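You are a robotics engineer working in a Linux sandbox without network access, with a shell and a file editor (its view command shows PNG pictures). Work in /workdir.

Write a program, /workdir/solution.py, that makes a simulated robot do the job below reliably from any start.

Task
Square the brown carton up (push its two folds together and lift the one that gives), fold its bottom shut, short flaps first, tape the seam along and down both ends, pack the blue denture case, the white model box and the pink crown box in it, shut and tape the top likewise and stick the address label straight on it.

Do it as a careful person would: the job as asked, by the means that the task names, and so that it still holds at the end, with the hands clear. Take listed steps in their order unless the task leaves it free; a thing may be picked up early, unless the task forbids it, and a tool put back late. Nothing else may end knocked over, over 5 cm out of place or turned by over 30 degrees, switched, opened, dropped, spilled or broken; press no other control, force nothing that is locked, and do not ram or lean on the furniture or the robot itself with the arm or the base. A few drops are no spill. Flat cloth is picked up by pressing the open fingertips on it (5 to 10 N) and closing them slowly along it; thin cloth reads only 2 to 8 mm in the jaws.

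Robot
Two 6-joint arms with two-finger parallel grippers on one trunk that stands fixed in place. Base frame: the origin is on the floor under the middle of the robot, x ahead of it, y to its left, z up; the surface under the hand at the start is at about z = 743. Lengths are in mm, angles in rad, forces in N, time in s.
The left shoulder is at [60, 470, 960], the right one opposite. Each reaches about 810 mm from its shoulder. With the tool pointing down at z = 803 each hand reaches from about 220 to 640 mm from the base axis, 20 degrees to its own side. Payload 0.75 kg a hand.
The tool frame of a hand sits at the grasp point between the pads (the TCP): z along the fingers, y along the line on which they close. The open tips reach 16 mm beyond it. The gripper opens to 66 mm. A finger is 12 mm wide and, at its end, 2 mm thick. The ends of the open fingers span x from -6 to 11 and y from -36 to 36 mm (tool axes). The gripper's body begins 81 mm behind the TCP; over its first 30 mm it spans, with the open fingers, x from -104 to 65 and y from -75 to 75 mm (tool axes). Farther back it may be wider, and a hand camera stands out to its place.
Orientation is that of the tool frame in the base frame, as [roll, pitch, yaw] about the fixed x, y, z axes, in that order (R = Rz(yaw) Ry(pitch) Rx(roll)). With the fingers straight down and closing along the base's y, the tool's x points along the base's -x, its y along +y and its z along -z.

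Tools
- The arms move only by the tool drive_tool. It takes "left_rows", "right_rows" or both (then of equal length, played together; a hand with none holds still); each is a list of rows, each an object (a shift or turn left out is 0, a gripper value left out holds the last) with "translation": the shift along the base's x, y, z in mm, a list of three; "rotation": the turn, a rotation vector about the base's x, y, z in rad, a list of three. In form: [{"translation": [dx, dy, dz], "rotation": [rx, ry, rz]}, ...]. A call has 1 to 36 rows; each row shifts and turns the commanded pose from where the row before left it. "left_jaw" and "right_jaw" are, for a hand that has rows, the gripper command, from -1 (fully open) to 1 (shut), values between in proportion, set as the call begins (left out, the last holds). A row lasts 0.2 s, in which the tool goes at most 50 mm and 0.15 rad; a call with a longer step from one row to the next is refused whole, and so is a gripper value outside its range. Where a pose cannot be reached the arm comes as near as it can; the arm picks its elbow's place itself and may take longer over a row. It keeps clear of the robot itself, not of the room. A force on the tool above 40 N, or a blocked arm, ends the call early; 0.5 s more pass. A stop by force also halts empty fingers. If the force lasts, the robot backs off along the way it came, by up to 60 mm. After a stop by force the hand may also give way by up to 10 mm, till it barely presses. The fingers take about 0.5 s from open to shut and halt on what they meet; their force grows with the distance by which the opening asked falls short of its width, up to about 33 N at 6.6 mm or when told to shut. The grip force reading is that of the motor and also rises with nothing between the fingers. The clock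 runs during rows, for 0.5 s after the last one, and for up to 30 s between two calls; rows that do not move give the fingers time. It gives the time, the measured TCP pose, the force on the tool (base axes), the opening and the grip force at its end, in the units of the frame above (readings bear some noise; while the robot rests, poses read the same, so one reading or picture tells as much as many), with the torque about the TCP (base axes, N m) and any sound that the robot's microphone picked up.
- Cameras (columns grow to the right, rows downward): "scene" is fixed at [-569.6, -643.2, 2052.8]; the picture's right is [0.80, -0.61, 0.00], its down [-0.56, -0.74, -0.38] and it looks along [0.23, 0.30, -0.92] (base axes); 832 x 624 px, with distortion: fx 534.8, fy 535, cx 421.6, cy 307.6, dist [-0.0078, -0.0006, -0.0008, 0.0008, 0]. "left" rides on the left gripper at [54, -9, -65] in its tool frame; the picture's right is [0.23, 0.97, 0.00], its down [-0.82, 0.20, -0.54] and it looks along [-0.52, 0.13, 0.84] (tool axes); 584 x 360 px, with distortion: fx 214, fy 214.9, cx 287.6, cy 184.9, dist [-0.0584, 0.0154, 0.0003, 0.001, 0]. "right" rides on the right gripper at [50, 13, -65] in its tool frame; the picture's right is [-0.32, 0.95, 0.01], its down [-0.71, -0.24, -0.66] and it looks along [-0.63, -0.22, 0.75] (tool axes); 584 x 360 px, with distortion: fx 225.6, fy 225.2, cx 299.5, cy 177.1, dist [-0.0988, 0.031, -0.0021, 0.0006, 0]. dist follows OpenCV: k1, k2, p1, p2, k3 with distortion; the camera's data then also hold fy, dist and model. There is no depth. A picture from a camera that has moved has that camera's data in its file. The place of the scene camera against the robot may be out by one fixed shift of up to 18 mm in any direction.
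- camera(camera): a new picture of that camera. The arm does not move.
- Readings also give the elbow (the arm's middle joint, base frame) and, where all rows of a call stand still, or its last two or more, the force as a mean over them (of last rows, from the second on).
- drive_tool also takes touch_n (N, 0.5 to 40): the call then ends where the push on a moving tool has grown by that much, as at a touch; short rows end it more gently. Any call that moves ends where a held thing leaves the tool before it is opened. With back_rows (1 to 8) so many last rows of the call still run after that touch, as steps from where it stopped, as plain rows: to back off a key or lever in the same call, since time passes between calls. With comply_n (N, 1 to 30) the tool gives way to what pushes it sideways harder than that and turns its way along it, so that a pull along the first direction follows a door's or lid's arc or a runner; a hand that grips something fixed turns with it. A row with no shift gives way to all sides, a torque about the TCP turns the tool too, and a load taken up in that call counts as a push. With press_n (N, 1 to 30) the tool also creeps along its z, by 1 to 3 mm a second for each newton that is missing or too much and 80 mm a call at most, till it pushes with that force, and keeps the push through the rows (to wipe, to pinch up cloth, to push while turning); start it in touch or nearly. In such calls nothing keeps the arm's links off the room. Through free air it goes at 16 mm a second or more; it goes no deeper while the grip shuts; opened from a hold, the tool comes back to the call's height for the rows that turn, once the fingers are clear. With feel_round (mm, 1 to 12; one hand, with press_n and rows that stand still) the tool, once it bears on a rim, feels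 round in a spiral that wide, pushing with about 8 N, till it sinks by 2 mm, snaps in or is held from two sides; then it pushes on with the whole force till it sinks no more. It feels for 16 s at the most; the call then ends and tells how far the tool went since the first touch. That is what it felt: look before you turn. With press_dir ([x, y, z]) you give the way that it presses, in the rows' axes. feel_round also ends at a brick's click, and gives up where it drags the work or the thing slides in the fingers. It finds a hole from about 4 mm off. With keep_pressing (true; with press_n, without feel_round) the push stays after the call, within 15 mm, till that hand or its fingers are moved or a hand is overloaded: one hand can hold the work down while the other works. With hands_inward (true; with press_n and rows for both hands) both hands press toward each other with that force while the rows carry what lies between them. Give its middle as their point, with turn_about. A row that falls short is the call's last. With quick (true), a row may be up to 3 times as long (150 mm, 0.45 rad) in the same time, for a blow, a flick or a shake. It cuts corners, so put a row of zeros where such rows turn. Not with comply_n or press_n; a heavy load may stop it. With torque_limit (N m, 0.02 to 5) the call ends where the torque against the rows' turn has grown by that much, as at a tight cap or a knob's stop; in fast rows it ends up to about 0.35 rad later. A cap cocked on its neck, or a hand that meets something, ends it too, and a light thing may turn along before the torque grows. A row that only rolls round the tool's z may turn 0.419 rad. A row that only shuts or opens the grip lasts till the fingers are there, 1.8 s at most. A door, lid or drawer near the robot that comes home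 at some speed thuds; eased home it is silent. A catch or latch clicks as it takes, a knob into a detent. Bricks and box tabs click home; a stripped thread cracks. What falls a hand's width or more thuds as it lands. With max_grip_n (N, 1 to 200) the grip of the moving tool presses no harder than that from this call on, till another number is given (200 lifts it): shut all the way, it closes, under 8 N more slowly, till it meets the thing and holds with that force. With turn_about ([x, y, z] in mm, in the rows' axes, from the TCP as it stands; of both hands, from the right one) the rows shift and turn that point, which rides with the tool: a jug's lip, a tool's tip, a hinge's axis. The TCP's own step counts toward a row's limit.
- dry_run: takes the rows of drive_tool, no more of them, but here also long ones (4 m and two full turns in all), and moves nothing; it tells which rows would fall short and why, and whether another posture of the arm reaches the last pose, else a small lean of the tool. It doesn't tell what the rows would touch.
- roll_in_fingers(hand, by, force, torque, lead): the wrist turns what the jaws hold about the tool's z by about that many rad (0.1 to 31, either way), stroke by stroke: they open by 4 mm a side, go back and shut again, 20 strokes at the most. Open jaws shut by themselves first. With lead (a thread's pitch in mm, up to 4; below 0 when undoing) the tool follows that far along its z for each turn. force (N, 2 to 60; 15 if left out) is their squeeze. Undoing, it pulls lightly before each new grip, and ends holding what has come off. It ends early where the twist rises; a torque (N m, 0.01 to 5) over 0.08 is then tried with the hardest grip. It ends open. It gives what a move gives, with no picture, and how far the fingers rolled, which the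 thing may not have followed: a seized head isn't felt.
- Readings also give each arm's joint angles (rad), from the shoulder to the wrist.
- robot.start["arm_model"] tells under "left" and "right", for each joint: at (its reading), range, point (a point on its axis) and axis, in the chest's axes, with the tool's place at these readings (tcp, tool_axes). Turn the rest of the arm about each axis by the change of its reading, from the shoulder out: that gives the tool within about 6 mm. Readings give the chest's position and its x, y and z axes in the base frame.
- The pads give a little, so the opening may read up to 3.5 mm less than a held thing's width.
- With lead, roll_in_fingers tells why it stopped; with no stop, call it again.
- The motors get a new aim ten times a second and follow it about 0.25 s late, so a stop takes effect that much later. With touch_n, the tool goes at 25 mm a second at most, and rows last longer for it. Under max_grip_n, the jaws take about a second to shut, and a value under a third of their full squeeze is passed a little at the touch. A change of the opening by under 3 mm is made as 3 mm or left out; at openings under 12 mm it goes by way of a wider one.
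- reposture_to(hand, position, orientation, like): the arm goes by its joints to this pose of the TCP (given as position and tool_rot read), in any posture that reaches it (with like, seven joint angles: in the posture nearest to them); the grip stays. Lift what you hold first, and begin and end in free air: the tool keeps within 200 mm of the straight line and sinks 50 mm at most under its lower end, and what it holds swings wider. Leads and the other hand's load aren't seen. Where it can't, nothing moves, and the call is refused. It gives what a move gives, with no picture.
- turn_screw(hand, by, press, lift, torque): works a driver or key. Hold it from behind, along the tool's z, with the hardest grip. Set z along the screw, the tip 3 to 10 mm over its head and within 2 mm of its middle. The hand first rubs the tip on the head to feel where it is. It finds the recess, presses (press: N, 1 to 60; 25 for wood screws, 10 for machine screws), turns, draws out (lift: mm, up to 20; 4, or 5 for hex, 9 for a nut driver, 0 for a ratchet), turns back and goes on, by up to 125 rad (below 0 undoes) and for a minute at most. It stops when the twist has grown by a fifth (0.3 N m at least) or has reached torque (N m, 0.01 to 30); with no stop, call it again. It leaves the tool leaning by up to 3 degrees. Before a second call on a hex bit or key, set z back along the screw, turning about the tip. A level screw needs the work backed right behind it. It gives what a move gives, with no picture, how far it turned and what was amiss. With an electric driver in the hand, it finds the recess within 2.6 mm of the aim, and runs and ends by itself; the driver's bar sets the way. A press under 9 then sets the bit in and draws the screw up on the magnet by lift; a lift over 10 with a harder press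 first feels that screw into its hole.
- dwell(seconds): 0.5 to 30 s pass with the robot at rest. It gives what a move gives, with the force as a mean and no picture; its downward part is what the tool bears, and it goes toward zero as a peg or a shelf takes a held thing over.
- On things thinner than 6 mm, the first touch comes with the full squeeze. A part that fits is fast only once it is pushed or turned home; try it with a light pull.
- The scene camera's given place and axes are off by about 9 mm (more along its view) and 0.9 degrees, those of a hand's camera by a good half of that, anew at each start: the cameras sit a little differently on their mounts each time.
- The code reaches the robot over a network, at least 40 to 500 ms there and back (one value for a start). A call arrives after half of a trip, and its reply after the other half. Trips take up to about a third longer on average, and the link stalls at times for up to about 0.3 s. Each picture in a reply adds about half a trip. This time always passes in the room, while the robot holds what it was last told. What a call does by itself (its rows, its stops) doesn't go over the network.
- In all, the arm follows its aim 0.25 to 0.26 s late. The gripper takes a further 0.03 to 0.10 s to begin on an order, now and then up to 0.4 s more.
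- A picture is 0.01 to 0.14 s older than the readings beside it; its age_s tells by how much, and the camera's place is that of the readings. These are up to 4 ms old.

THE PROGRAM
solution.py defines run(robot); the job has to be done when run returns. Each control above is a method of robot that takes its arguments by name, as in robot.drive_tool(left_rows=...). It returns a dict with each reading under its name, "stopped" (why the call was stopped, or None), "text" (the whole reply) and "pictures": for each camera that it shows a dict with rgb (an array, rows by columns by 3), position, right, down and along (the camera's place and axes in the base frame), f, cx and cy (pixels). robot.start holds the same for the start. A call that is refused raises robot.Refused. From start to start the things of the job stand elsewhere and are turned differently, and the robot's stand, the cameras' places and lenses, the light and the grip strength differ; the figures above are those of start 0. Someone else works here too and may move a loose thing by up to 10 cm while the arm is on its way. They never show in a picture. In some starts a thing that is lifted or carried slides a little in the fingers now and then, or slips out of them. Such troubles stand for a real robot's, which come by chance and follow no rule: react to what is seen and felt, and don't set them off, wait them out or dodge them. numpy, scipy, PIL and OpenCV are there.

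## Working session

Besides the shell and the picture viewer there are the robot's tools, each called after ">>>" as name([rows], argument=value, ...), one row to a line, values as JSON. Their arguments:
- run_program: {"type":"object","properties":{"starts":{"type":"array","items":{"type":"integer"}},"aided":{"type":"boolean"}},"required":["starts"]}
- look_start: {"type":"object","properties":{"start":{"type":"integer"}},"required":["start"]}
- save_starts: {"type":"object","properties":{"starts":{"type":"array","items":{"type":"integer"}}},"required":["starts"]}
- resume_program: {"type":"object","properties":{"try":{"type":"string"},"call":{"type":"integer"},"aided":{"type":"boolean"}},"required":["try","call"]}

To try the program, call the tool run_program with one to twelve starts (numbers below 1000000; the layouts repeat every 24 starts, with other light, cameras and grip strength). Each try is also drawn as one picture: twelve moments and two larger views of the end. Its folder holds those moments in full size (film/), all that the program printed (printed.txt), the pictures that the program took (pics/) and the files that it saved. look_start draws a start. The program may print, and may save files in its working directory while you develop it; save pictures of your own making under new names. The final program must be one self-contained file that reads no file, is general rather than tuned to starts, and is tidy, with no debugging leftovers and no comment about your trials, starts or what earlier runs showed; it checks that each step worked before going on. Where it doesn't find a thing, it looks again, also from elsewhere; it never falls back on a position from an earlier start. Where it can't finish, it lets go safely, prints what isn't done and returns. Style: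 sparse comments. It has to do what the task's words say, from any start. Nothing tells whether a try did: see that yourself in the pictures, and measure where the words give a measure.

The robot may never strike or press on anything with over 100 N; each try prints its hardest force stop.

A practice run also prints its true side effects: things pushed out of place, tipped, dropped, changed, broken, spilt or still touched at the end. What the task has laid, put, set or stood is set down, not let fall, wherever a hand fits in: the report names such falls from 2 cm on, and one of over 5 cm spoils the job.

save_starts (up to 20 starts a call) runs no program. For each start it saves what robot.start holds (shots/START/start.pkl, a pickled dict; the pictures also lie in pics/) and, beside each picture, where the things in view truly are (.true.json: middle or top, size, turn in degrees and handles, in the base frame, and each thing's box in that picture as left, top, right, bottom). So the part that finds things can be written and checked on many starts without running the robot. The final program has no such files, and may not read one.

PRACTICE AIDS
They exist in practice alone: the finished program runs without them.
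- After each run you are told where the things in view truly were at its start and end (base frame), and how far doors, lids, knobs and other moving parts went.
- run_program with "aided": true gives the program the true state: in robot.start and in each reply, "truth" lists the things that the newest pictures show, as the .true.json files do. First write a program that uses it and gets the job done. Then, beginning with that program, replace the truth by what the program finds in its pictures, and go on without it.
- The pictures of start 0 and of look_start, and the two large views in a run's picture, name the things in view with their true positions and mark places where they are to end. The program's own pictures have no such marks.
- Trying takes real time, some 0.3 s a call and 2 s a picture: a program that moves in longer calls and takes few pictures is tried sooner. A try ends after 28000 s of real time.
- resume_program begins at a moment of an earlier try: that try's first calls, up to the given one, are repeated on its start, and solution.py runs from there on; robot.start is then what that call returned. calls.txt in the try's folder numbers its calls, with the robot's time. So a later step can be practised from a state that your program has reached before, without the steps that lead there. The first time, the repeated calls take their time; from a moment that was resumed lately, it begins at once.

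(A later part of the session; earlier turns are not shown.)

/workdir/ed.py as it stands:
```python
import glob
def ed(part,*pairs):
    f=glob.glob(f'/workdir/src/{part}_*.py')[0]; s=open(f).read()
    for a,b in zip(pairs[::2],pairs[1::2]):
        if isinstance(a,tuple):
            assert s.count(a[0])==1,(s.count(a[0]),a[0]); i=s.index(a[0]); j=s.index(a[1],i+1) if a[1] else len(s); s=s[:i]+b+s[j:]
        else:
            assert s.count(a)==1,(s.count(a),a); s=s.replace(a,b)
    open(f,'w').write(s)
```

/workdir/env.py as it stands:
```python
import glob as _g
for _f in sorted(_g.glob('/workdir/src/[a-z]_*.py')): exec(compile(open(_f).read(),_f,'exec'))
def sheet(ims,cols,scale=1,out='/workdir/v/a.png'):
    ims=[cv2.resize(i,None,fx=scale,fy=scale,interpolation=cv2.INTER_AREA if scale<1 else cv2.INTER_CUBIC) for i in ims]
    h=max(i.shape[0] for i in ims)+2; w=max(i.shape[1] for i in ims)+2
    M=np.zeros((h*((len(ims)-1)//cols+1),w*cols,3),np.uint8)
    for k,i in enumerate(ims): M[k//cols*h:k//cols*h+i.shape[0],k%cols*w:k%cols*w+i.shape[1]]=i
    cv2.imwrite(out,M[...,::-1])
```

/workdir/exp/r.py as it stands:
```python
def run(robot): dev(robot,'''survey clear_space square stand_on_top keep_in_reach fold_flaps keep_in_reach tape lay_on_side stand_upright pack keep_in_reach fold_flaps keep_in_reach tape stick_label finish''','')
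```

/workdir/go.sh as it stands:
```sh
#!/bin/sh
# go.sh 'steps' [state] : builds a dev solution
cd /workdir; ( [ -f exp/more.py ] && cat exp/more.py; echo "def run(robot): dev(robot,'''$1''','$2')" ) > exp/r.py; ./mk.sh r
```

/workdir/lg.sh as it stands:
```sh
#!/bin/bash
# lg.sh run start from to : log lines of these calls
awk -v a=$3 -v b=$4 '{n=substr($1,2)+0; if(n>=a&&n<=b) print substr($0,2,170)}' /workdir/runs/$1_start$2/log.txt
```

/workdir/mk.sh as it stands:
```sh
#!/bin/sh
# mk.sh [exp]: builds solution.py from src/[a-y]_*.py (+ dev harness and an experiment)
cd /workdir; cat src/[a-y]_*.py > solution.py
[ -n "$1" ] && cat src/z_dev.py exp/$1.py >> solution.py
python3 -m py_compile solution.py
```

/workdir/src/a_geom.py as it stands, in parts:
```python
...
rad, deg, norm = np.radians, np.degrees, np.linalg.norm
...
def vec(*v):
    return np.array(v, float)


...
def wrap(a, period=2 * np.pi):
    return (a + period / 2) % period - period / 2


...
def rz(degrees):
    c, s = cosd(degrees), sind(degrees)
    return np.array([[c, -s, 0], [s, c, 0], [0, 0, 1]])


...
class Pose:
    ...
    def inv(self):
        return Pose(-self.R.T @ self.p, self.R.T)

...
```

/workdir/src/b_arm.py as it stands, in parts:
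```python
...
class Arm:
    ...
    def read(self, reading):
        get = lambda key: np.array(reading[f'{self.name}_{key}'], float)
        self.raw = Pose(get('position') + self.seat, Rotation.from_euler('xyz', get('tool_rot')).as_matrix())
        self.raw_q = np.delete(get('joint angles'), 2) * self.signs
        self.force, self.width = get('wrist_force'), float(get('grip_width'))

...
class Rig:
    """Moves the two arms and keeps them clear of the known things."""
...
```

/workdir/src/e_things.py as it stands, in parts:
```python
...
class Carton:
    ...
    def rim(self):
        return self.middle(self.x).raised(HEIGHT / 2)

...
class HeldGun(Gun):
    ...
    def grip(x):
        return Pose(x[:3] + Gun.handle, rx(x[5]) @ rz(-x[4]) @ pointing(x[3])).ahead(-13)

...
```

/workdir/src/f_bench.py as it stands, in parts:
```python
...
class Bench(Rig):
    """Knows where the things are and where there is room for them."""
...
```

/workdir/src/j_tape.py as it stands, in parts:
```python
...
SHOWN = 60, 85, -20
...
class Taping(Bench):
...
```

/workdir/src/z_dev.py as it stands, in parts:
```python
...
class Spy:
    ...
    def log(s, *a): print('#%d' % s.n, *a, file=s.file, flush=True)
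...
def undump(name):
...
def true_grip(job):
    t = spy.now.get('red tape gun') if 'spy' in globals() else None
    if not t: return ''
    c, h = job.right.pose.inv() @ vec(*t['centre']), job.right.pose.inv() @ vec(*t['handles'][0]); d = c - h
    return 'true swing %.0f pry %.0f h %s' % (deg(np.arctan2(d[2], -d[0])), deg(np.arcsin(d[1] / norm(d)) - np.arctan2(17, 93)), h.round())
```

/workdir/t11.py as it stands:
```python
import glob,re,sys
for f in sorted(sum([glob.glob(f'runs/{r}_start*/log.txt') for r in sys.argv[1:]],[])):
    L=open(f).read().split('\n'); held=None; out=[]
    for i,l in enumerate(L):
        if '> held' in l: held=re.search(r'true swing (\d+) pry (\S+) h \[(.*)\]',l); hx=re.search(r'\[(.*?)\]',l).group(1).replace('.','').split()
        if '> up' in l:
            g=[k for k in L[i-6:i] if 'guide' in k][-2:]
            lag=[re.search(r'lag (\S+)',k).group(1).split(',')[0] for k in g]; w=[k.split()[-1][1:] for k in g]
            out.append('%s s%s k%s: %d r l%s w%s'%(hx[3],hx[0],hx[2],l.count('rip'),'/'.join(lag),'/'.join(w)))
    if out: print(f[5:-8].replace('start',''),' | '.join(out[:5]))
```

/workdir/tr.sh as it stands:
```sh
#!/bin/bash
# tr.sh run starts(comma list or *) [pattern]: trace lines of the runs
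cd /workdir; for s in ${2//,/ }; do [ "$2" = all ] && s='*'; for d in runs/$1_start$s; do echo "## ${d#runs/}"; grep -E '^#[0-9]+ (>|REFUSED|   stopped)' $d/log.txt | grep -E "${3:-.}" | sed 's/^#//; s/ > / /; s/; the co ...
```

```bash
cd /workdir && (./lg.sh 083 33 912 921; ./lg.sh 083 33 1100 1105; ./lg.sh 083 33 1183 1187; echo; ./lg.sh 083 47 940 946;  ./lg.sh 083 47 1318 1322; ./lg.sh 083 47 457 461; echo; ./lg.sh 083 47 346 366) | cut -c1-130; python3 walls.py 083 33/968 33/1502 47/991 47/1515; python3 t11.py 083 | cut -c1-120 | awk 'NR<60'
```

```text
912 hold_edge:1860 L tip -14,-54,25 lag 0,-1,-2 push 0,0,0 F -4,-1,0 w14
913 hold_edge:1861 L tip -15,-55,9 lag 1,0,-2 push 0,0,-14 F 0,-0,15 w14
914 guide:1822 R tip -113,-4,221 lag -1,3,1 push 0,0,0 F 9,-4,-6 w23
915 guide:1822 R tip -142,-3,191 lag -2,2,-1 push 0,0,0 F 11,-5,-7 w22
916 stick:1832 R tip -144,-1,189 lag -0,0,1 push 0,0,0 F 12,-4,-7 w22
917    heard: rip
917 guide:1822 R tip -127,6,192 lag -3,-7,-2 push 5,-0,0 F 9,-4,-8 w24
917 > stick (-114, -43, -5) 1 0
918 guide:1822 R tip -91,3,221 lag -1,-4,2 push 5,-0,0 F -16,5,-2 w25
918 > up 
919 guide:1822 R tip -63,-2,253 lag -0,1,3 push 0,0,0 F -10,5,-1 w22
920 tape_left:1897 R tip -62,-2,254 lag -1,1,1 push 0,0,0 F -2,1,-8 w22
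921 guide:1822 R tip -60,1,251 lag -1,-2,-7 push 0,0,-9 F -4,0,14 w22
1100 hold_edge:1861 L tip -10,-55,9 lag -3,1,-3 push 0,0,-14 F 3,1,17 w14
1101 guide:1822 R tip -113,-6,221 lag -1,3,1 push 0,0,0 F 10,-6,-8 w22
1102 guide:1822 R tip -143,-3,191 lag -1,0,-1 push 0,0,0 F 12,-5,-9 w22
1103    heard: rip
1103 guide:1822 R tip -130,2,194 lag 0,-5,-4 push 5,-0,0 F 8,-6,-9 w24
1103 > stick (-114, -43, -5) 1 0
1104    heard: snap, rip, snap, rip
1104 guide:1822 R tip -93,-1,223 lag 0,-2,1 push 5,-0,0 F -17,6,-1 w25
1104 > up heard: snap, rip, snap, rip
1105 guide:1822 R tip -62,-4,255 lag -1,1,1 push 0,0,0 F -10,5,-0 w22
1183 guide:1822 R tip -143,-4,191 lag -2,0,-2 push 0,0,0 F 12,-5,-8 w22
1184 stick:1832 R tip -145,-4,189 lag 1,0,1 push 0,0,0 F 9,-4,-7 w22
1185    heard: rip
1185 guide:1822 R tip -131,1,192 lag 0,-5,-3 push 5,-0,0 F 8,-6,-10 w24
1185 > stick (-114, -43, -5) 1 0
1186    heard: rip
1186 guide:1822 R tip -94,0,223 lag 0,-4,-0 push 5,-0,0 F -17,6,-0 w25
1186 > up heard: rip
1187 guide:1822 R tip -65,-4,253 lag 1,0,2 push 0,0,0 F -10,5,-1 w22

940 guide:1822 R tip -109,-4,225 lag -4,1,1 push 0,0,0 F 10,-4,-8 w22
941 guide:1822 R tip -141,-4,194 lag -3,1,-1 push 0,0,0 F 13,-4,-9 w22
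942 stick:1832 R tip -143,-2,194 lag -1,-1,-1 push 0,0,0 F 13,-5,-9 w22
943    heard: rip
943 guide:1822 R tip -129,3,197 lag -0,-6,-4 push 5,-0,0 F 5,-4,-7 w24
943 > stick (-114, -43, -5) 1 0
944 guide:1822 R tip -93,-2,225 lag 1,-1,1 push 5,-0,0 F -19,5,-2 w25
944 > up 
945 guide:1822 R tip -63,-4,259 lag 1,0,-1 push 0,0,0 F -11,5,0 w22
946    heard: snap, rip
946 guide:1822 R tip -61,-2,258 lag 0,-1,-12 push 0,0,-9 F -3,-0,15 w22
1318 guide:1822 R tip -140,-1,190 lag -4,-1,-0 push 0,0,0 F 14,-5,-8 w22
1319 stick:1832 R tip -144,-2,190 lag 1,0,1 push 0,0,0 F 14,-6,-8 w22
1320    heard: rip
1320 guide:1822 R tip -132,3,193 lag 2,-4,-3 push 5,-0,0 F 10,-6,-10 w23
1320 > stick (-114, -43, -5) 1 0
1321    heard: snap, rip, snap, rip
1321 guide:1822 R tip -96,-2,221 lag 4,0,2 push 5,-0,0 F -19,5,-2 w25
1321 > up heard: snap, rip, snap, rip
1322 guide:1822 R tip -63,-3,252 lag 0,1,4 push 0,0,0 F -11,5,0 w22
457 guide:1822 R tip -141,-5,193 lag -2,1,-1 push 0,0,0 F 12,-5,-10 w22
458 stick:1832 R tip -143,-4,193 lag 0,-0,-1 push 0,0,0 F 5,-2,-4 w22
459    heard: rip
459 guide:1822 R tip -127,2,195 lag -2,-6,-2 push 5,0,0 F 9,-6,-11 w23
459 > stick (-114, -43, -5) 1 0
460    heard: rip, rip
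460 guide:1822 R tip -95,-2,225 lag 3,-2,1 push 5,0,0 F -19,5,0 w24
460 > up heard: rip, rip
461 guide:1822 R tip -63,-4,256 lag 1,0,2 push 0,0,0 F -10,5,1 w22

346 > see carton 395 -139 736 -87 1 90 90 90 90 0.71 C=[320, -143, 851] y-88 t90 fb=90 kb=90 lb=90 lw=89
347 hold_edge:1858 L tip -32,-81,62 lag -0,-0,-2 push 0,0,0 F 2,0,2 w14
348 hold_edge:1859 L tip -13,-54,26 lag -1,-1,-4 push 0,0,0 F -9,-2,1 w14
349 hold_edge:1860 L tip -13,-53,22 lag -0,-2,0 push 0,0,0 F -1,0,2 w14
350 hold_edge:1861 L tip -12,-52,9 lag -1,-2,-2 push 0,0,-14 F 2,0,16 w14
351 guide:1822 R tip -111,-1,231 lag -1,1,-2 push 0,0,0 F 9,-5,-10 w22
352 guide:1822 R tip -142,-1,199 lag -2,1,-1 push 0,0,0 F 12,-5,-11 w22
353 stick:1832 R tip -144,0,198 lag 0,-0,0 push 0,0,0 F 11,-7,-10 w22
354 guide:1822 R tip -127,5,200 lag -2,-5,-3 push 5,-0,0 F 8,-6,-11 w24
355 guide:1822 R tip -145,-1,192 lag 1,1,5 push 0,0,0 F -14,7,1 w22
356 stick:1832 R tip -144,-0,194 lag 0,0,3 push 0,0,0 F -11,4,-2 w22
357 stick:1832 R tip -145,-0,199 lag 1,0,-1 push 0,0,0 F -4,1,-6 w22
358 guide:1822 R tip -122,11,205 lag -7,-11,-7 push 6,0,0 F 9,-7,-12 w24
359 guide:1822 R tip -145,8,196 lag 2,1,1 push 0,0,0 F -16,9,1 w22
360 stick:1832 R tip -144,9,196 lag 0,0,2 push 0,0,0 F -15,8,2 w22
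361 guide:1822 R tip -122,18,204 lag -7,-9,-6 push 6,0,0 F 10,-6,-10 w23
362 guide:1822 R tip -143,-7,195 lag -0,-2,2 push 0,0,0 F -14,7,-0 w22
363 stick:1832 R tip -144,-9,196 lag -0,0,1 push 0,0,0 F -8,3,-3 w22
364 guide:1822 R tip -123,-1,203 lag -6,-8,-6 push 6,0,0 F 9,-6,-12 w23
365 guide:1822 R tip -144,-1,196 lag -0,1,2 push 0,0,0 F -16,8,2 w22
366 guide:1822 R tip -19,0,278 lag -2,-0,-1 push 0,0,0 F -7,5,2 w22
083_28 135 s-5 k-0: 2 r l-3/0 w23/25 | 130 s-6 k-3: 3 r l-4/2 w23/24
083_33 127 s1 k-3: 2 r l-2/1 w24/24 | 137 s2 k-1: 0 r l-3/-1 w24/25 | 128 s3 k-3: 0 r l0/2 w24/25 | 128 s2 k-3: 2 r l0/0
083_34 128 s-3 k-0: 2 r l-1/0 w24/24 | 128 s-1 k-4: 2 r l-0/4 w23/24
083_46 137 s-3 k-4: 2 r l-0/1 w23/24 | 138 s0 k-8: 2 r l-1/2 w23/24 | 135 s1 k-6: 0 r l-4/2 w24/25
083_47 129 s-1 k-4: 2 r l-2/3 w23/24 | 131 s-2 k-3: 0 r l-0/1 w24/25 | 126 s-0 k-2: 0 r l-0/3 w24/25 | 126 s-0 k-1: 0 r 
083_50 129 s-5 k-1: 2 r l-4/0 w23/23 | 126 s4 k-5: 2 r l0/3 w23/23
083_55 132 s-4 k4: 2 r l-0/2 w24/24 | 131 s4 k-0: 2 r l-0/2 w23/24
083_56 131 s-2 k-0: 2 r l-1/2 w23/23 | 126 s2 k-4: 2 r l2/6 w23/23
083_61 130 s-5 k1: 2 r l-3/1 w24/24
083_63 132 s-6 k1: 2 r l-3/1 w24/24 | 136 s-2 k-5: 2 r l-1/0 w24/25 | 136 s-2 k-5: 2 r l-1/0 w24/25 | 134 s-2 k-6: 2 r l
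083_65 127 s-11 k-3: 2 r l-1/3 w23/23 | 137 s-8 k-7: 2 r l0/4 w23/24
083_69 134 s-7 k-2: 2 r l-1/1 w23/23 | 129 s-4 k-4: 2 r l-2/6 w23/23
```

View /workdir/v/a.png

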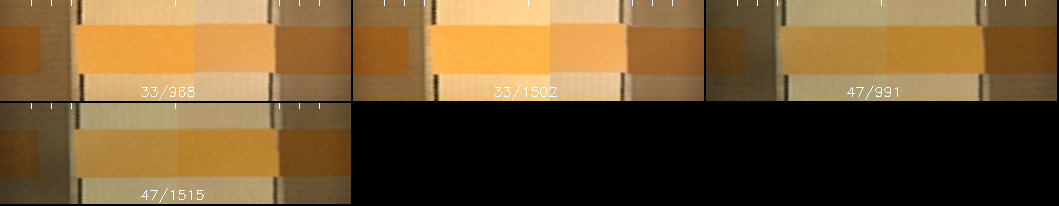

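```bash
cd /workdir && (./lg.sh 083 33 921 930; ./lg.sh 083 33 1106 1114; echo;  ./lg.sh 083 47 946 949;  echo; ./tr.sh 083 46 | awk '$1>360' | grep -v " see \|pack\|picked\|inside"; ./tr.sh 083 63 | awk '$1>660' | grep  "bare\|up\|stroke\|wall\|stick") | cut -c1-130
```

```text
921 guide:1822 R tip -60,1,251 lag -1,-2,-7 push 0,0,-9 F -4,0,14 w22
922    heard: snap
922 guide:1822 R tip 85,-2,248 lag -1,2,-5 push 1,0,-9 F -5,2,7 w22
922 > stroke again
923 guide:1822 R tip -61,-4,275 lag -0,3,1 push 0,0,0 F 9,-4,-8 w22
924 guide:1822 R tip -61,1,251 lag -0,-2,-7 push 0,0,-12 F -3,2,17 w22
925 guide:1822 R tip 85,-2,244 lag -0,1,-1 push 1,0,-12 F -6,2,6 w23
925 > stroke again
926 guide:1822 R tip -58,-3,275 lag -3,2,1 push 0,0,0 F 9,-3,-8 w22
927    heard: rip
927 guide:1822 R tip -62,7,249 lag 0,-1,-6 push 0,0,-10 F -2,1,14 w22
928    heard: rip, rip, rip, rip, rip
928 guide:1822 R tip 87,6,248 lag -2,0,-4 push 1,0,-10 F -4,1,6 w22
929    heard: snap
929 guide:1822 R tip 267,-2,289 lag -3,1,-2 push 0,0,0 F 0,2,-4 w22
930 let_go:1864 L tip -37,-87,84 lag 0,-1,1 push 0,0,0 F 10,1,-4 w14
1106 guide:1822 R tip -61,-2,251 lag -1,-1,-8 push 0,0,-9 F -3,2,15 w22
1107    heard: snap
1107 guide:1822 R tip 85,-4,249 lag -0,1,-5 push 1,-0,-9 F -4,2,8 w22
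1107 > stroke again
1108 guide:1822 R tip -60,-5,276 lag -1,2,0 push 0,0,0 F 8,-4,-10 w22
1109 guide:1822 R tip -61,-2,252 lag -1,-1,-8 push 0,0,-12 F -2,2,15 w22
1110 guide:1822 R tip 85,-5,245 lag -0,2,-2 push 1,-0,-12 F -6,2,7 w23
1110 > stroke again
1111 guide:1822 R tip -61,-4,276 lag -1,1,1 push 0,0,0 F 8,-4,-10 w22
1112 guide:1822 R tip -59,8,251 lag -2,-4,-7 push 0,0,-10 F -3,1,15 w22
1113 guide:1822 R tip 84,3,248 lag 0,1,-5 push 1,-0,-10 F -5,2,8 w22
1114 guide:1822 R tip 267,-3,288 lag -3,0,-0 push 0,0,0 F -1,-2,-8 w22

946    heard: snap, rip
946 guide:1822 R tip -61,-2,258 lag 0,-1,-12 push 0,0,-9 F -3,-0,15 w22
947    heard: rip, rip, rip, rip
947 guide:1822 R tip 86,-4,253 lag -0,1,-6 push 1,0,-9 F -4,1,8 w22
948    heard: rip, snap
948 guide:1822 R tip 268,-5,290 lag -3,2,0 push 0,0,0 F -2,4,-3 w22
949 let_go:1864 L tip -37,-87,83 lag 0,-1,2 push 0,0,0 F 8,3,-4 w14

377 range 1 112 40
384 held [ -3.   0.  -5. 130.   0.   1.] 0.66 true swing 130 pry -0 h [ 4. -5. 15.]
391 c 381 -105 730 -85 1 85 88 45 43 0.62 C=[306, -114, 847] y-86 t90 fb=46 kb=40 lb=86 lw=89 rb=86
399 stick (22, 12, -30) 1 0
405 wall -24 -3 heard: rip
414 c 380 -104 731 -85 0 90 90 90 90 0.64 C=[306, -113, 847] y-86 t90 fb=90 kb=90 lb=90 lw=90
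417 bare -144..-112 -96..-4 112..144
417 range -1 134 7
424 held [ -2.  -0.  -5. 129.  -5.  -1.] 0.6 true swing 128 pry -6 h [ 4. -5. 14.]
433 held [ -3.  -1.  -4. 133.  -3.   0.] 0.58 true swing 132 pry -2 h [ 5. -5. 14.]
442 held [ -3.  -1.  -4. 137.  -1.   1.] 0.63 true swing 137 pry -1 h [ 4. -5. 14.]
449 c 379 -104 731 -85 1 90 90 90 90 0.66 C=[306, -113, 847] y-86 t90 fb=90 kb=90 lb=90 lw=90
457 stick (-114, -43, -5) 1 0
458 up heard: rip, rip
471 held [ -7.   0.  -4. 139.   1.   0.] 0.65 true swing 139 pry 0 h [ 9. -6. 16.]
472 lay 20 [53, 69, 40]
475 REFUSED reposture_to it found no way there; nothing moved
495 c 379 -105 730 -85 0 90 90 90 90 0.62 C=[306, -114, 847] y-86 t90 fb=90 kb=90 lb=90 lw=89 rb=90
501 bare -96..-4
518 range -1 132 6
525 held [ -1.   1.  -8. 126.   1.   1.] 0.66 true swing 126 pry -0 h [ 0. -5. 14.]
534 held [  0.  -0.  -7. 127.   0.   1.] 0.65 true swing 127 pry 0 h [ 0. -5. 14.]
543 held [  0.  -0.  -8. 138.   0.   0.] 0.63 true swing 138 pry 1 h [ 1. -5. 15.]
550 c 380 -105 731 -85 1 90 90 90 90 0.66 C=[306, -114, 847] y-86 t90 fb=90 kb=90 lb=90 lw=89
559 stick (-114, -43, -5) 1 0
560 up heard: rip, rip
573 held [ -5.  -0.  -9. 141.   0.   1.] 0.61 true swing 140 pry 0 h [ 4. -5. 18.]
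574 lay 15 [55, 71, 30]
597 c 379 -106 730 -85 -0 90 90 90 90 0.61 C=[306, -115, 847] y-86 t90 fb=90 kb=90 lb=90 lw=89 rb=90
603 bare -96..-4
619 range -1 132 7
626 held [ -1.   1.  -9. 123.   0.   1.] 0.63 true swing 122 pry -0 h [-0. -5. 13.]
635 held [  1.  -0.  -7. 124.  -0.   1.] 0.65 true swing 124 pry -1 h [ 0. -5. 14.]
644 held [  1.   0.  -6. 135.   0.   0.] 0.65 true swing 135 pry 0 h [ 2. -5. 14.]
651 c 380 -106 731 -85 1 90 90 90 90 0.65 C=[306, -115, 847] y-86 t90 fb=90 kb=90 lb=90 lw=89
665 stick (-114, -43, -5) 1.2 0
666 up 
672 stroke again
675 stroke again
687 held [-17.   0.  -2. 137.   0.   0.] 0.61 true swing 137 pry -0 h [16. -5. 22.]
688 lay 18 [51, 75, 40]
710 c 394 -137 731 -130 -1 90 90 90 90 0.42 C=[424, -169, 876] y-131 t180 fb=90 kb=90 lb=90 lw=89 rb=89
716 bare -144..-112 -96..96 112..144
736 range 1 146 -111
745 held [ -3.  -3.  -7. 166.   1.  -1.] 0.53 true swing 163 pry -0 h [ 1. -3. 16.]
745 trouble the right arm does not reach [ 308. -214. 1225.] ['<lambda>', 'tape_ends', 'swing_gun', 'measure_gun', 'present_gun', 
747 trouble the right arm does not reach [ 297. -243. 1255.] ['<lambda>', 'swing_gun', 'measure_gun', 'present_gun', 'guide', 'mov
749 lay 16 [80, 96, 40]
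770 c 390 -135 730 -132 1 90 90 90 90 0.32 C=[420, -168, 876] y-133 t180 fb=90 kb=90 lb=89 lw=89 rb=89
775 c 385 -135 731 -137 1 90 90 90 90 0.31 C=[420, -168, 876] y-133 t180 fb=90 kb=90 lb=89 lw=89 rb=89
780 c 391 -135 730 -133 1 90 90 90 90 0.33 C=[420, -168, 876] y-133 t180 fb=90 kb=90 lb=89 lw=89 rb=89
780 FAILED tape the carton is not to be seen ['tape:1947', 'bare_spots:1908', 'locate_carton:1305', 'locate:1274']
711 stick (22, 12, -30) 1 0
717 wall -24 -3 heard: rip
729 bare -132..-112 -96..0 112..144
760 stick (-114, -43, -5) 1 0
761 up heard: snap, rip, snap, rip
766 stroke again
769 stroke again
813 bare -116..-112
862 stick (-114, -43, -5) 1 0
863 up heard: snap, rip, snap, rip
869 stroke again
911 bare -116..-112
959 stick (-114, -43, -5) 1 0
960 up heard: snap, rip, snap, rip
964 stroke again
967 stroke again
1008 bare -116..-112
1056 stick (-114, -43, -5) 1 0
1057 up heard: snap, rip, snap, rip
1102 bare
1166 == stick_label cpu 127
```

```bash
cd /workdir && cat > t17.py <<'E'
exec(open('t1.py').read())
job,v,T=undump('runs/083_start33/v900.pkl')
for k,t in T.items():
    if 'tape' in k or k.endswith('carton'): print(t)
E
python3 t17.py; cat src/b_arm.py | sed -n '150,379p'
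```

```text
{'name': 'red tape gun', 'centre': [374.0, -183.0, 1075.0], 'size': [307.0, 125.0, 58.0], 'yaw': 95.0, 'tilt': 91, 'foot_top_z': [909.0, 1240.0], 'handles': [[377.0, -229.0, 1158.0]]}
{'name': 'brown carton', 'centre': [451.0, -120.0, 797.0], 'size': [200.0, 91.0, 4.0], 'yaw': -88.0, 'tilt': 90, 'foot_top_z': [752.0, 843.0]}
    def want(self, q, push):
        """The command that brings the joints to q, with allowance for sag, friction and the wanted push."""
        step = q - self.goal_q
        self.way = np.clip(self.way + (step + self.give(q, push - self.push)) / rad(0.15), -1, 1)
        self.trim *= np.exp(-norm(step[:3]) / 0.6)
        self.goal_q, self.push = q, push
        extra = self.way * FRICTION + self.trim + self.give(q, push + UP * self.weight) - self.sag(q)
        return np.clip(q - self.offset + extra, Q_MIN - 0.02, Q_MAX + 0.02)

    def row(self, q, push):
        aim = self.fk(self.want(q, push))
        shift, spin = aim.p - self.aim.p, turn_of(aim.R @ self.aim.R.T)
        part = min(1, 49.5 / max(norm(shift), 1e-9), 0.148 / max(norm(spin), 1e-9))
        self.aim = self.aim.toward(aim, part)
        return {'translation': (shift * part).tolist(), 'rotation': (spin * part).tolist()}

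    def correct(self):
        miss = self.goal_q - self.q
        far = abs(miss) > rad(vec(0.07, 0.07, 0.1, 0.15, 0.15, 0.4))
        way = np.where(far, np.sign(miss), self.way)
        self.trim += np.where(far, np.clip(miss, -0.05, 0.05), 0) - 0.15 * (way - self.way) * FRICTION
        self.way = way


def between(a, b, fine=1.0):
    """Postures from a (left out) to b, a row apart."""
    d = abs(b - a)
    rows = int(fine * max(d @ vec(600, 600, 450, 150, 200, 0) / 55, d.sum() / 0.2, d.max() / 0.12)) + 1
    return list(np.linspace(a, b, rows + 1)[1:])


class Rig:
    """Moves the two arms and keeps them clear of the known things."""

    def __init__(self, robot):
        self.robot = robot
        self.left, self.right = self.arms = [Arm(name, robot.start) for name in ('left', 'right')]
        self.stopped, self.heard = None, ''
        self.things = {'stand': [STAND]}

    def other(self, arm):
        return self.right if arm is self.left else self.left

    def free_arms(self):
        return [arm for arm in self.arms if not len(arm.load)]

    def around(self, *but):
        return [thing for name, things in self.things.items() if name not in but for thing in things]

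    def obstacles(self, arm):
        other = self.other(arm)
        return self.around() + [other.balls(other.q) * (1, 1, 1, 1.6)]

    def play(self, tracks, pushes=None, gaps=None, hold=0, **options):
        """Runs the arms along lists of postures. Tells whether they got through."""
        pushes, gaps = pushes or {}, gaps or {}
        arms = [a for a in self.arms if a in tracks or a in gaps or a in pushes]
        rows = max([len(t) for t in tracks.values()] + [1]) + hold
        for arm, gap in gaps.items():
            arm.gap = gap
            options[arm.name + '_jaw'] = float(np.clip(1 - 2 * gap / OPEN, -1, 1))
        before = {a: a.push for a in arms}
        for first in range(0, rows, 36):
            for arm in arms:
                track = tracks.get(arm) or [arm.goal_q]
                change = pushes.get(arm, before[arm]) - before[arm]
                options[arm.name + '_rows'] = [
                    arm.row(track[min(i, len(track) - 1)], before[arm] + change * min(1, (i + 1) / min(3, rows)))
                    for i in range(first, min(first + 36, rows))]
            if not self.note(self.robot.drive_tool(**options), arms):
                return False
        return True

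    def note(self, reply, moved):
        short = [arm for arm in moved if f'{arm.name} hand out of reach' in reply['text']]
        self.stopped = reply['stopped'] or ('out of reach' if short else None)
        self.heard += ''.join(line for line in reply['text'].splitlines() if line.startswith('heard'))
        for arm in self.arms:
            arm.read(reply)
        for arm in self.arms if reply['stopped'] else short:
            arm.restart()
        for arm in self.arms:
            if arm.width < arm.least_width:
                arm.unload()
                raise Failed(f'a thing has slipped out of the {arm.name} hand')
        return not self.stopped

    def move(self, ways, step=35, spin=0.11, tries=3, **options):
        """Takes each arm along straight lines through its poses, in step with the other."""
        ways = {a: [a.goal] + (w if isinstance(w, list) else [w]) for a, w in ways.items()}
        tracks = {a: [] for a in ways}
        for leg in range(1, max(map(len, ways.values()), default=0)):
            ends = {a: w[leg - 1:leg + 1] for a, w in ways.items() if leg < len(w)}
            rows = max(a.steps_to(b, step, spin) for a, b in ends.values())
            for (arm, (a, b)), i in itertools.product(ends.items(), range(rows)):
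                last = (tracks[arm] or [arm.goal_q])[-1]
                q = arm.ik(a.toward(b, (i + 1) / rows), last)
                if arm.room(q) < min(-0.04, arm.room(last)):
                    raise Failed(f'the {arm.name} arm does not reach {b.p.round()}')
                tracks[arm].append(q)
        if self.play(tracks, **options):
            return
        if 'left the tool' not in self.stopped or not tries:
            raise Failed(self.stopped)
        self.move({arm: way[-1] for arm, way in ways.items()}, step, spin, tries - 1, **options)

    def route(self, arm, goal):
        """A chain of postures to the goal that stays clear of the things and of the other arm."""
        things = self.obstacles(arm)
        ends = [arm.goal_q, goal]
        at_ends = arm.gaps(ends, things)

        def free(qs):
            need = np.minimum((at_ends - 3 + 40 * cdist(qs, ends)).min(1), 18)
            return (arm.gaps(qs, things) > need).all() and min(map(arm.room, qs)) > -0.1

        if free(between(*ends, 2)):
            return ends
        random = np.random.default_rng(0)
        nodes = [arm.ik(arm.fk(q).ahead(-back).raised(up), q)
                 for q in ends for back, up in ((0, 70), (0, 160), (70, 0), (70, 90))]
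        nodes += [q - vec(0, up, 0, 0, 0, 0) for q in ends + [sum(ends) / 2] for up in (0.15, 0.4)]
        for spread in (0, 0.25, 0.6):
            nodes += [q + spread * (random.normal(size=6) - vec(0, 1, 0, 0, 0, 0)) for q in np.linspace(*ends, 25) if spread]
            usable = ends + [q for q in nodes if free([q])]
            cost, sound = cdist(usable, usable, w=vec(4, 4, 3, 1, 1, 0.5)) + 0.2, set()
            while (before := shortest_path(cost, indices=0, return_predecessors=True)[1])[1] >= 0:
                chain = [1]
                while chain[0]:
                    chain.insert(0, before[chain[0]])
                for i, j in zip(chain, chain[1:]):
                    if (i, j) not in sound and not free(between(usable[i], usable[j], 2)):
                        cost[i, j] = cost[j, i] = np.inf
                        break
                    sound.add((i, j))
                else:
                    return [usable[i] for i in chain]
        raise Failed(f'no free way for the {arm.name} arm')

    def hop(self, arm, q, splits=3):
        """Takes the arm to a posture by its joints, which also works with a straight wrist or elbow."""
        start = arm.goal_q
        want = arm.want(q, NONE)
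        aim = arm.fk(want)
        try:
            reply = self.robot.reposture_to(hand=arm.name, position=aim.p.tolist(),
                                            orientation=Rotation.from_matrix(aim.R).as_euler('xyz').tolist(),
                                            like=np.insert(want * arm.signs, 2, 0).tolist())
        except self.robot.Refused:
            arm.goal_q = start
            if not splits:
                return self.play({arm: between(start, q)})
            return self.hop(arm, (start + q) / 2, splits - 1) and self.hop(arm, q, splits - 1)
        arm.aim, arm.adrift = aim, False
        return self.note(reply, [arm])

    def go(self, arm, goal, gap=None):
        """Takes an arm through free air to a posture."""
        gaps = {} if gap in (None, arm.gap) else {arm: gap}
        arm.gap = gaps.get(arm, arm.gap)
        for _ in range(3):
            chain = self.route(arm, goal)
            track = chain[:1] + [q for a, b in zip(chain, chain[1:]) for q in between(a, b)]
            for straight, group in itertools.groupby(zip(track, track[1:]), lambda s: any(abs(q[4]) < 0.2 or q[2] < 0.28 for q in s)):
                part = [b for _, b in group]
                if straight:
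                    stops = [q for q in part[:-1] if any(np.allclose(q, c) for c in chain)] + part[-1:]
                    through = (not gaps or self.jaws(gaps)) and all(self.hop(arm, q) for q in stops)
                else:
                    through = self.play({arm: part}, pushes={arm: NONE}, gaps=gaps, hold=3 * (bool(gaps) and len(part) < 4))
                gaps = {}
                if not through:
                    break
            if not self.stopped and (arm.adrift or norm(arm.lag) > 15):
                self.hop(arm, goal, 0)
            if norm(arm.pose.p - arm.fk(goal).p) < 25 and abs(arm.q - goal).max() < 0.8 and not self.stopped:
                return
        raise Failed(f'the {arm.name} arm was held up on its way')

    def reach(self, ways, gap=None):
        """Takes each arm to the first of its poses, in a posture that suits the others."""
        plans = {arm: arm.plan(poses) for arm, poses in ways.items()}
        for arm, (_, track) in plans.items():
            if min(map(arm.room, track)) < -0.03:
                raise Failed(f'the work is out of reach of the {arm.name} arm')
        for arm, (_, track) in plans.items():
            self.go(arm, track[0], gap)

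    def lift(self, height, *arms):
        """Raises the hands, and draws them back where they would get out of reach."""
        ways = {}
        for arm in arms or self.arms:
            options = [arm.goal.shifted(height * (UP + k * unit(arm.shoulder - arm.goal.p) * (1, 1, 0))) for k in (0, 0.3, 0.6)]
            options = [arm.ik(pose, arm.goal_q) for pose in options] + [arm.goal_q - vec(0, height / 400, 0, 0, 0, 0)]
            ways[arm] = arm.fk(max(options, key=lambda q: min(arm.room(q), q[4] * np.sign(arm.goal_q[4]) - 0.12, 0.03)))
        self.move(ways, 20, pushes=dict.fromkeys(ways, NONE))

    def back_off(self):
        """Stops pushing, parts empty fingers and raises the hands from wherever they have got to."""
        for arm in self.arms:
            arm.goal_q, arm.trim = arm.q, np.zeros(6)
        for arm in self.free_arms():
            arm.unload()
        self.play({}, pushes=dict.fromkeys(self.arms, NONE), hold=3, gaps={arm: max(arm.gap, 40) for arm in self.free_arms()})
        self.lift(110)

    def settle(self, *arms, within=1.2, tries=3):
        for _ in range(tries):
            off = [a for a in arms if norm(a.lag) > within or a.pose.angle_to(a.goal) > 0.01 * within]
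            if not off:
                break
            for arm in off:
                arm.correct()
            self.play({a: [a.goal_q] for a in off})

    def jaws(self, gaps, hold=3, **options):
        return self.play({}, gaps=gaps, hold=hold, **options)

    def press(self, pushes, hold=2):
        return self.play({}, pushes=pushes, hold=hold)

    def bear_down(self, most):
        """Presses harder until the hands are down at their goals."""
        for _ in range(3):
            high = [arm for arm in self.arms if arm.lag[2] < -1 and arm.push[2] > -most]
            if high and not self.stopped:
                self.press({arm: vec(*arm.push[:2], max(arm.push[2] + arm.lag[2] / arm.spring(arm.goal_q, UP)[2], -most))
                            for arm in high}, 1)
```

```bash
cd /workdir && python3 - <<'E'
from ed import ed
ed('z',"""    Bench.accept, Bench.pictures, Rig.note = accept, pictures, note
""","""    Bench.accept, Bench.pictures, Rig.note = accept, pictures, note
    guide0 = Taping.guide
    def guide(s, rim, stops, *a, **k):
        heard = guide0(s, rim, stops, *a, **k)
        g, w = spy.now.get('red tape gun'), spy.now.get('brown carton') or spy.T.get('brown carton')
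        if g and w and norm(s.right.push):
            n = rz(w['yaw'])[:, 1]; n = n * np.sign(n @ rim.R[:, 1]); mid = vec(*w['centre']); mid = mid - n * 72 * np.sign((mid - rim.p) @ n)
            c, h = (vec(*g['centre']) - mid) @ n, (vec(*g['handles'][0]) - mid) @ n
            model = s.carton.rim.inv() @ (s.right.pose @ s.held.grip(s.held.x).inv())
            spy.log('> roller', stops[-1], 'aim %.0f model %.0f true y %.0f tilt %d yaw %.0f w %.1f' % ((s.carton.rim.inv() @ rim.p)[1], model.p[1], c + (c - h) * 1.54, g['tilt'], wrap(g['yaw'] - w['yaw'], 180), s.right.width), heard)
        return heard
    Taping.guide = guide
""")
E
for s in 33 47 63 46; do ./tr.sh 083 $s '==' | tr '\n' ' '; echo; done; ./go.sh "tape_ends([1,-1])" 083_start33/826
```

```text
## 083_start33 120 == survey cpu 47 120 == clear_space cpu 47 183 == square cpu 53 213 == stand_on_top cpu 56 213 == keep_in_reach cpu 56 281 == fold_flaps cpu 63 297 == keep_in_reach cpu 65 451 == tape cpu 72 481 == lay_on_side cpu 75 513 == stand_upright cpu 81 729 == pack cpu 95 729 == keep_in_reach cpu 95 803 == fold_flaps cpu 102 826 == keep_in_reach cpu 105 
## 083_start47 120 == survey cpu 41 120 == clear_space cpu 41 170 == square cpu 45 201 == stand_on_top cpu 52 201 == keep_in_reach cpu 52 267 == fold_flaps cpu 62 267 == keep_in_reach cpu 62 507 == tape cpu 72 537 == lay_on_side cpu 74 567 == stand_upright cpu 82 760 == pack cpu 98 781 == keep_in_reach cpu 102 854 == fold_flaps cpu 109 854 == keep_in_reach cpu 109 
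## 083_start63 120 == survey cpu 45 120 == clear_space cpu 45 167 == square cpu 49 198 == stand_on_top cpu 56 198 == keep_in_reach cpu 56 268 == fold_flaps cpu 65 268 == keep_in_reach cpu 65 405 == tape cpu 72 435 == lay_on_side cpu 75 465 == stand_upright cpu 82 580 == pack cpu 92 602 == keep_in_reach cpu 96 672 == fold_flaps cpu 105 672 == keep_in_reach cpu 105 1102 == tape cpu 124 1166 == stick_label cpu 127 1169 == finish cpu 127 
## 083_start46 120 == survey cpu 48 120 == clear_space cpu 50 250 == square cpu 61 282 == stand_on_top cpu 67 282 == keep_in_reach cpu 67 360 == fold_flaps cpu 75 360 == keep_in_reach cpu 76 
```

>>> resume_program(try="083_start33", call=826, aided=true)

```text
start 33: the program ran to its end; ended at 1790 s after 99 calls; force stops 0; side effects: wj gun is still touched; picture: runs/084_start33/film.png
truly, at the start (base frame, mm): brown carton middle [402.0, -114.0, 751.0], turned -24.0 degrees; blue denture case middle [553.0, 39.0, 770.0], turned -166.0 degrees; brown carton inside top [386.0, -150.0, 823.0], turned -24.0 degrees; white model box middle [387.0, 162.0, 773.0], turned 4.0 degrees; pink crown box middle [563.0, 177.0, 762.0], turned 41.0 degrees; address label middle [669.0, 135.0, 825.0], turned -97.0 degrees; brown carton left bottom flap middle [343.0, -173.0, 758.0], turned to 0.0 degrees (shut 90.0, open 0.0); brown carton left top flap middle [406.0, -31.0, 758.0], turned to 0.0 degrees (shut 90.0, open 0.0); brown carton left wall middle [374.0, -102.0, 758.0], turned to 2.0 degrees (shut 90.0, open 0.0); brown carton front bottom flap middle [369.0, -189.0, 751.0], turned to 0.0 degrees (shut 90.0, open 0.0); brown carton front top flap middle [435.0, -40.0, 751.0], turned to 0.0 degrees (shut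 90.0, open 0.0); new pink lower denture middle [565.0, 329.0, 759.0], turned -122.0 degrees; brown carton back bottom flap middle [496.0, -246.0, 760.0], turned to 0.0 degrees (shut 90.0, open 0.0); brown carton back wall middle [529.0, -171.0, 760.0], turned to 178.0 degrees (shut 90.0, open 0.0); brass thumb nut middle [599.0, 418.0, 863.0], turned -157.0 degrees; brown carton back top flap middle [563.0, -97.0, 760.0], turned to 0.0 degrees (shut 90.0, open 0.0)
truly, at the end (base frame, mm): brown carton middle [449.0, -120.0, 797.0], turned -88.0 degrees; address label middle [669.0, 135.0, 825.0], turned -97.0 degrees; brown carton back top flap middle [341.0, -126.0, 843.0], turned to 90.3 degrees (shut 90.0, open 0.0); red tape gun middle [382.0, -331.0, 1056.0], turned 93.0 degrees; brown carton left top flap middle [375.0, -58.0, 839.0], turned to 90.0 degrees (shut 90.0, open 0.0); brown carton back wall middle [306.0, -128.0, 797.0], turned to 90.9 degrees (shut 90.0, open 0.0); brown carton front top flap middle [413.0, -121.0, 843.0], turned to 90.3 degrees (shut 90.0, open 0.0); brown carton right top flap middle [380.0, -190.0, 839.0], turned to 90.0 degrees (shut 90.0, open 0.0); brown carton left wall middle [373.0, -22.0, 797.0], turned to 89.1 degrees (shut 90.0, open 0.0); blue felt cone middle [304.0, -529.0, 767.0], turned 99.0 degrees; black brush wheel middle [367.0, -532.0, 756.0], turned 89.0 degrees; white felt cone middle [230.0, -523.0, 775.0], turned 98.0 degrees; yellow mop wheel middle [322.0, -584.0, 756.0], turned 80.0 degrees; white felt wheel middle [531.0, -516.0, 756.0], turned 93.0 degrees; grey felt cone middle [254.0, -582.0, 771.0], turned 80.0 degrees
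truly, parts that move: brown carton left bottom flap turns from 90 (shut) to 0 (open) degrees: 0 at the start, 0 to 100.8 on the way, 89.7 at the end; brown carton left top flap turns from 90 (shut) to 0 (open) degrees: 0 at the start, 0 to 107.3 on the way, 90 at the end; brown carton left wall turns from 90 (shut) to 0 (open) degrees: 2 at the start, 2 to 135 on the way, 89.1 at the end; brown carton front bottom flap turns from 90 (shut) to 0 (open) degrees: 0 at the start, 0 to 90.3 on the way, 90 at the end; brown carton front top flap turns from 90 (shut) to 0 (open) degrees: 0 at the start, -1.5 to 90.3 on the way, 90.3 at the end; brown carton back bottom flap turns from 90 (shut) to 0 (open) degrees: 0 at the start, 0 to 90.3 on the way, 90 at the end; brown carton back wall turns from 90 (shut) to 0 (open) degrees: 178 at the start, 45 to 178 on the way, 90.9 at the end; brown carton back top flap turns from 90 (shut) to 0 (open) degrees: 0 at the start, -1.3 to 90.4 on the way, 90.3 at the end
```

```bash
cd /workdir && ./tr.sh 084 33 | cut -c1-150
```

```text
## 084_start33
830 see tape 532 -351 773 27 0 0 0.66 [([493.0, -383.0, 779.0], 26.0)]
833 see tape 532 -352 773 27 0 0 0.65 [([493.0, -383.0, 779.0], 26.0)]
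842 range 1 112 40
849 held [ -1.   0.  -1. 137.  -0.   1.] 0.74 true swing 137 pry -1 h [ 0. -2.  9.]
856 c 380 -121 747 -88 -1 85 88 44 41 0.87 C=[451, -121, 797] y-88 t90 ft=40 kb=90 kt=44 lb=89 lt=86 lw=89 rt=86
866 roller (22, 12, -30) aim 0 model -1 true y 2 tilt 91 yaw 1 w 21.9 heard: rip
866 stick (22, 12, -30) 1 0
867 roller (22, 12, -30) aim 0 model -1 true y 3 tilt 91 yaw 0 w 21.9 
868 roller (114, 12, -18) aim 0 model -6 true y -1 tilt 91 yaw 2 w 21.9 heard: rip, rip, rip
871 roller (114, -24, -82.0) aim -5 model -7 true y 0 tilt 92 yaw 0 w 23.5 heard: rip
871 wall -24 1 heard: rip
872 roller (114, np.float64(-55.11534771271204), np.float64(-77.1219512195122)) aim -5 model -7 true y -9 tilt 90 yaw 1 w 23.8 heard: rip, snap, rip
880 c 378 -121 746 -87 -1 90 90 90 90 0.73 C=[449, -120, 797] y-88 t90 ft=90 kb=90 kt=90 lb=89 lt=90 lw=89 rt=90
883 bare -132..-112 -96..0 112..144
883 range -1 126 26
890 held [ -0.   1.  -4. 138.  -7.   2.] 0.72 true swing 138 pry -7 h [-1. -1. 11.]
899 held [ -1.   1.  -3. 133.  -5.  -2.] 0.76 true swing 133 pry -5 h [-2. -2. 10.]
906 c 378 -121 745 -87 -1 90 90 90 90 0.78 C=[449, -120, 797] y-88 t90 ft=90 kb=90 kt=90 lb=89 lt=90 lw=89 rt=90
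916 roller (-114, -43, -5) aim 0 model 4 true y -10 tilt 92 yaw 26 w 24.0 heard: rip
916 stick (-114, -43, -5) 1 0
917 roller (-114, -9, -14) aim 0 model 3 true y -18 tilt 97 yaw 23 w 25.1 heard: snap, rip, snap, rip
917 up heard: snap, rip, snap, rip
919 roller (-90, 12, -16) aim 0 model 8 true y -21 tilt 94 yaw 17 w 21.9 
920 roller (56, 12, -16) aim 0 model 0 true y -18 tilt 92 yaw 10 w 21.9 heard: snap
920 stroke again
922 roller (-90, 12, -16) aim 0 model 4 true y -21 tilt 92 yaw 14 w 21.9 
923 roller (56, 12, -16) aim 0 model -3 true y -18 tilt 90 yaw 5 w 22.7 heard: rip
925 == tape_ends([1,-1]) cpu 6
```

```bash
cd /workdir && python3 - <<'E'
from ed import ed
ed('z',"if g and w and norm(s.right.push):","if g and w and stops[-1] != SHOWN:","spy.log('> roller', stops[-1], 'aim","spy.log('> roller', np.round(stops[-1]).astype(int), 'aim","tilt %d yaw %.0f w %.1f' %","tilt %d w %.1f' %"," wrap(g['yaw'] - w['yaw'], 180), s.right.width), heard)"," s.right.width), true_grip(s)[5:], heard[7:])")
E
./go.sh "tape_ends([1,-1]) measure_gun" 083_start47/854
```

```text
(no output)
```

>>> resume_program(try="083_start47", call=854, aided=true)

```text
start 47: the program ran to its end; ended at 1885 s after 102 calls; force stops 0; side effects: wj gun is still touched; picture: runs/085_start47/film.png
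truly, at the start (base frame, mm): brown carton middle [443.0, -69.0, 736.0], turned -93.0 degrees; blue denture case middle [424.0, 167.0, 755.0], turned 91.0 degrees; brown carton inside top [403.0, -67.0, 808.0], turned -93.0 degrees; white model box middle [335.0, 161.0, 757.0], turned -89.0 degrees; pink crown box middle [551.0, 152.0, 747.0], turned -74.0 degrees; address label middle [633.0, 154.0, 810.0], turned -87.0 degrees; new pink lower denture middle [464.0, 368.0, 744.0], turned -130.0 degrees; brown carton left bottom flap middle [367.0, -34.0, 743.0], turned to 0.0 degrees (shut 90.0, open 0.0); brown carton front bottom flap middle [362.0, -64.0, 736.0], turned to 0.0 degrees (shut 90.0, open 0.0); brown carton left wall middle [445.0, -39.0, 743.0], turned to 2.0 degrees (shut 90.0, open 0.0); brown carton back bottom flap middle [354.0, -204.0, 745.0], turned to 0.0 degrees (shut 90.0, open 0.0); brass thumb nut middle [536.0, 462.0, 849.0], turned -86.0 degrees; label feeder middle [659.0, 155.0, 772.0], turned -87.0 degrees; brown carton left top flap middle [522.0, -43.0, 743.0], turned to 0.0 degrees (shut 90.0, open 0.0); brown carton back wall middle [435.0, -209.0, 745.0], turned to 178.0 degrees (shut 90.0, open 0.0); blue upper cast middle [479.0, 507.0, 827.0], turned -86.0 degrees
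truly, at the end (base frame, mm): address label middle [633.0, 154.0, 810.0], turned -87.0 degrees; red tape gun middle [391.0, -183.0, 1064.0], turned 91.0 degrees; brown carton right top flap middle [391.0, -187.0, 824.0], turned to 90.0 degrees (shut 90.0, open 0.0); brown carton back top flap middle [358.0, -121.0, 828.0], turned to 90.3 degrees (shut 90.0, open 0.0); brown carton front top flap middle [430.0, -121.0, 828.0], turned to 90.3 degrees (shut 90.0, open 0.0); brown carton left top flap middle [396.0, -55.0, 824.0], turned to 90.0 degrees (shut 90.0, open 0.0); brown carton back wall middle [322.0, -120.0, 782.0], turned to 91.0 degrees (shut 90.0, open 0.0); brown carton right wall middle [390.0, -223.0, 782.0], turned to 89.0 degrees (shut 90.0, open 0.0); brown carton left wall middle [397.0, -19.0, 782.0], turned to 89.0 degrees (shut 90.0, open 0.0)
truly, parts that move: brown carton left bottom flap turns from 90 (shut) to 0 (open) degrees: 0 at the start, 0 to 101.6 on the way, 89.7 at the end; brown carton front bottom flap turns from 90 (shut) to 0 (open) degrees: 0 at the start, 0 to 90.3 on the way, 90 at the end; brown carton left wall turns from 90 (shut) to 0 (open) degrees: 2 at the start, 2 to 135 on the way, 89 at the end; brown carton back bottom flap turns from 90 (shut) to 0 (open) degrees: 0 at the start, 0 to 90.4 on the way, 90 at the end; brown carton left top flap turns from 90 (shut) to 0 (open) degrees: 0 at the start, 0 to 103 on the way, 90 at the end; brown carton back wall turns from 90 (shut) to 0 (open) degrees: 178 at the start, 45 to 178 on the way, 91 at the end; brown carton front top flap turns from 90 (shut) to 0 (open) degrees: 0 at the start, -1.2 to 90.4 on the way, 90.3 at the end; brown carton back top flap turns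 from 90 (shut) to 0 (open) degrees: 0 at the start, -1.5 to 90.3 on the way, 90.3 at the end
```

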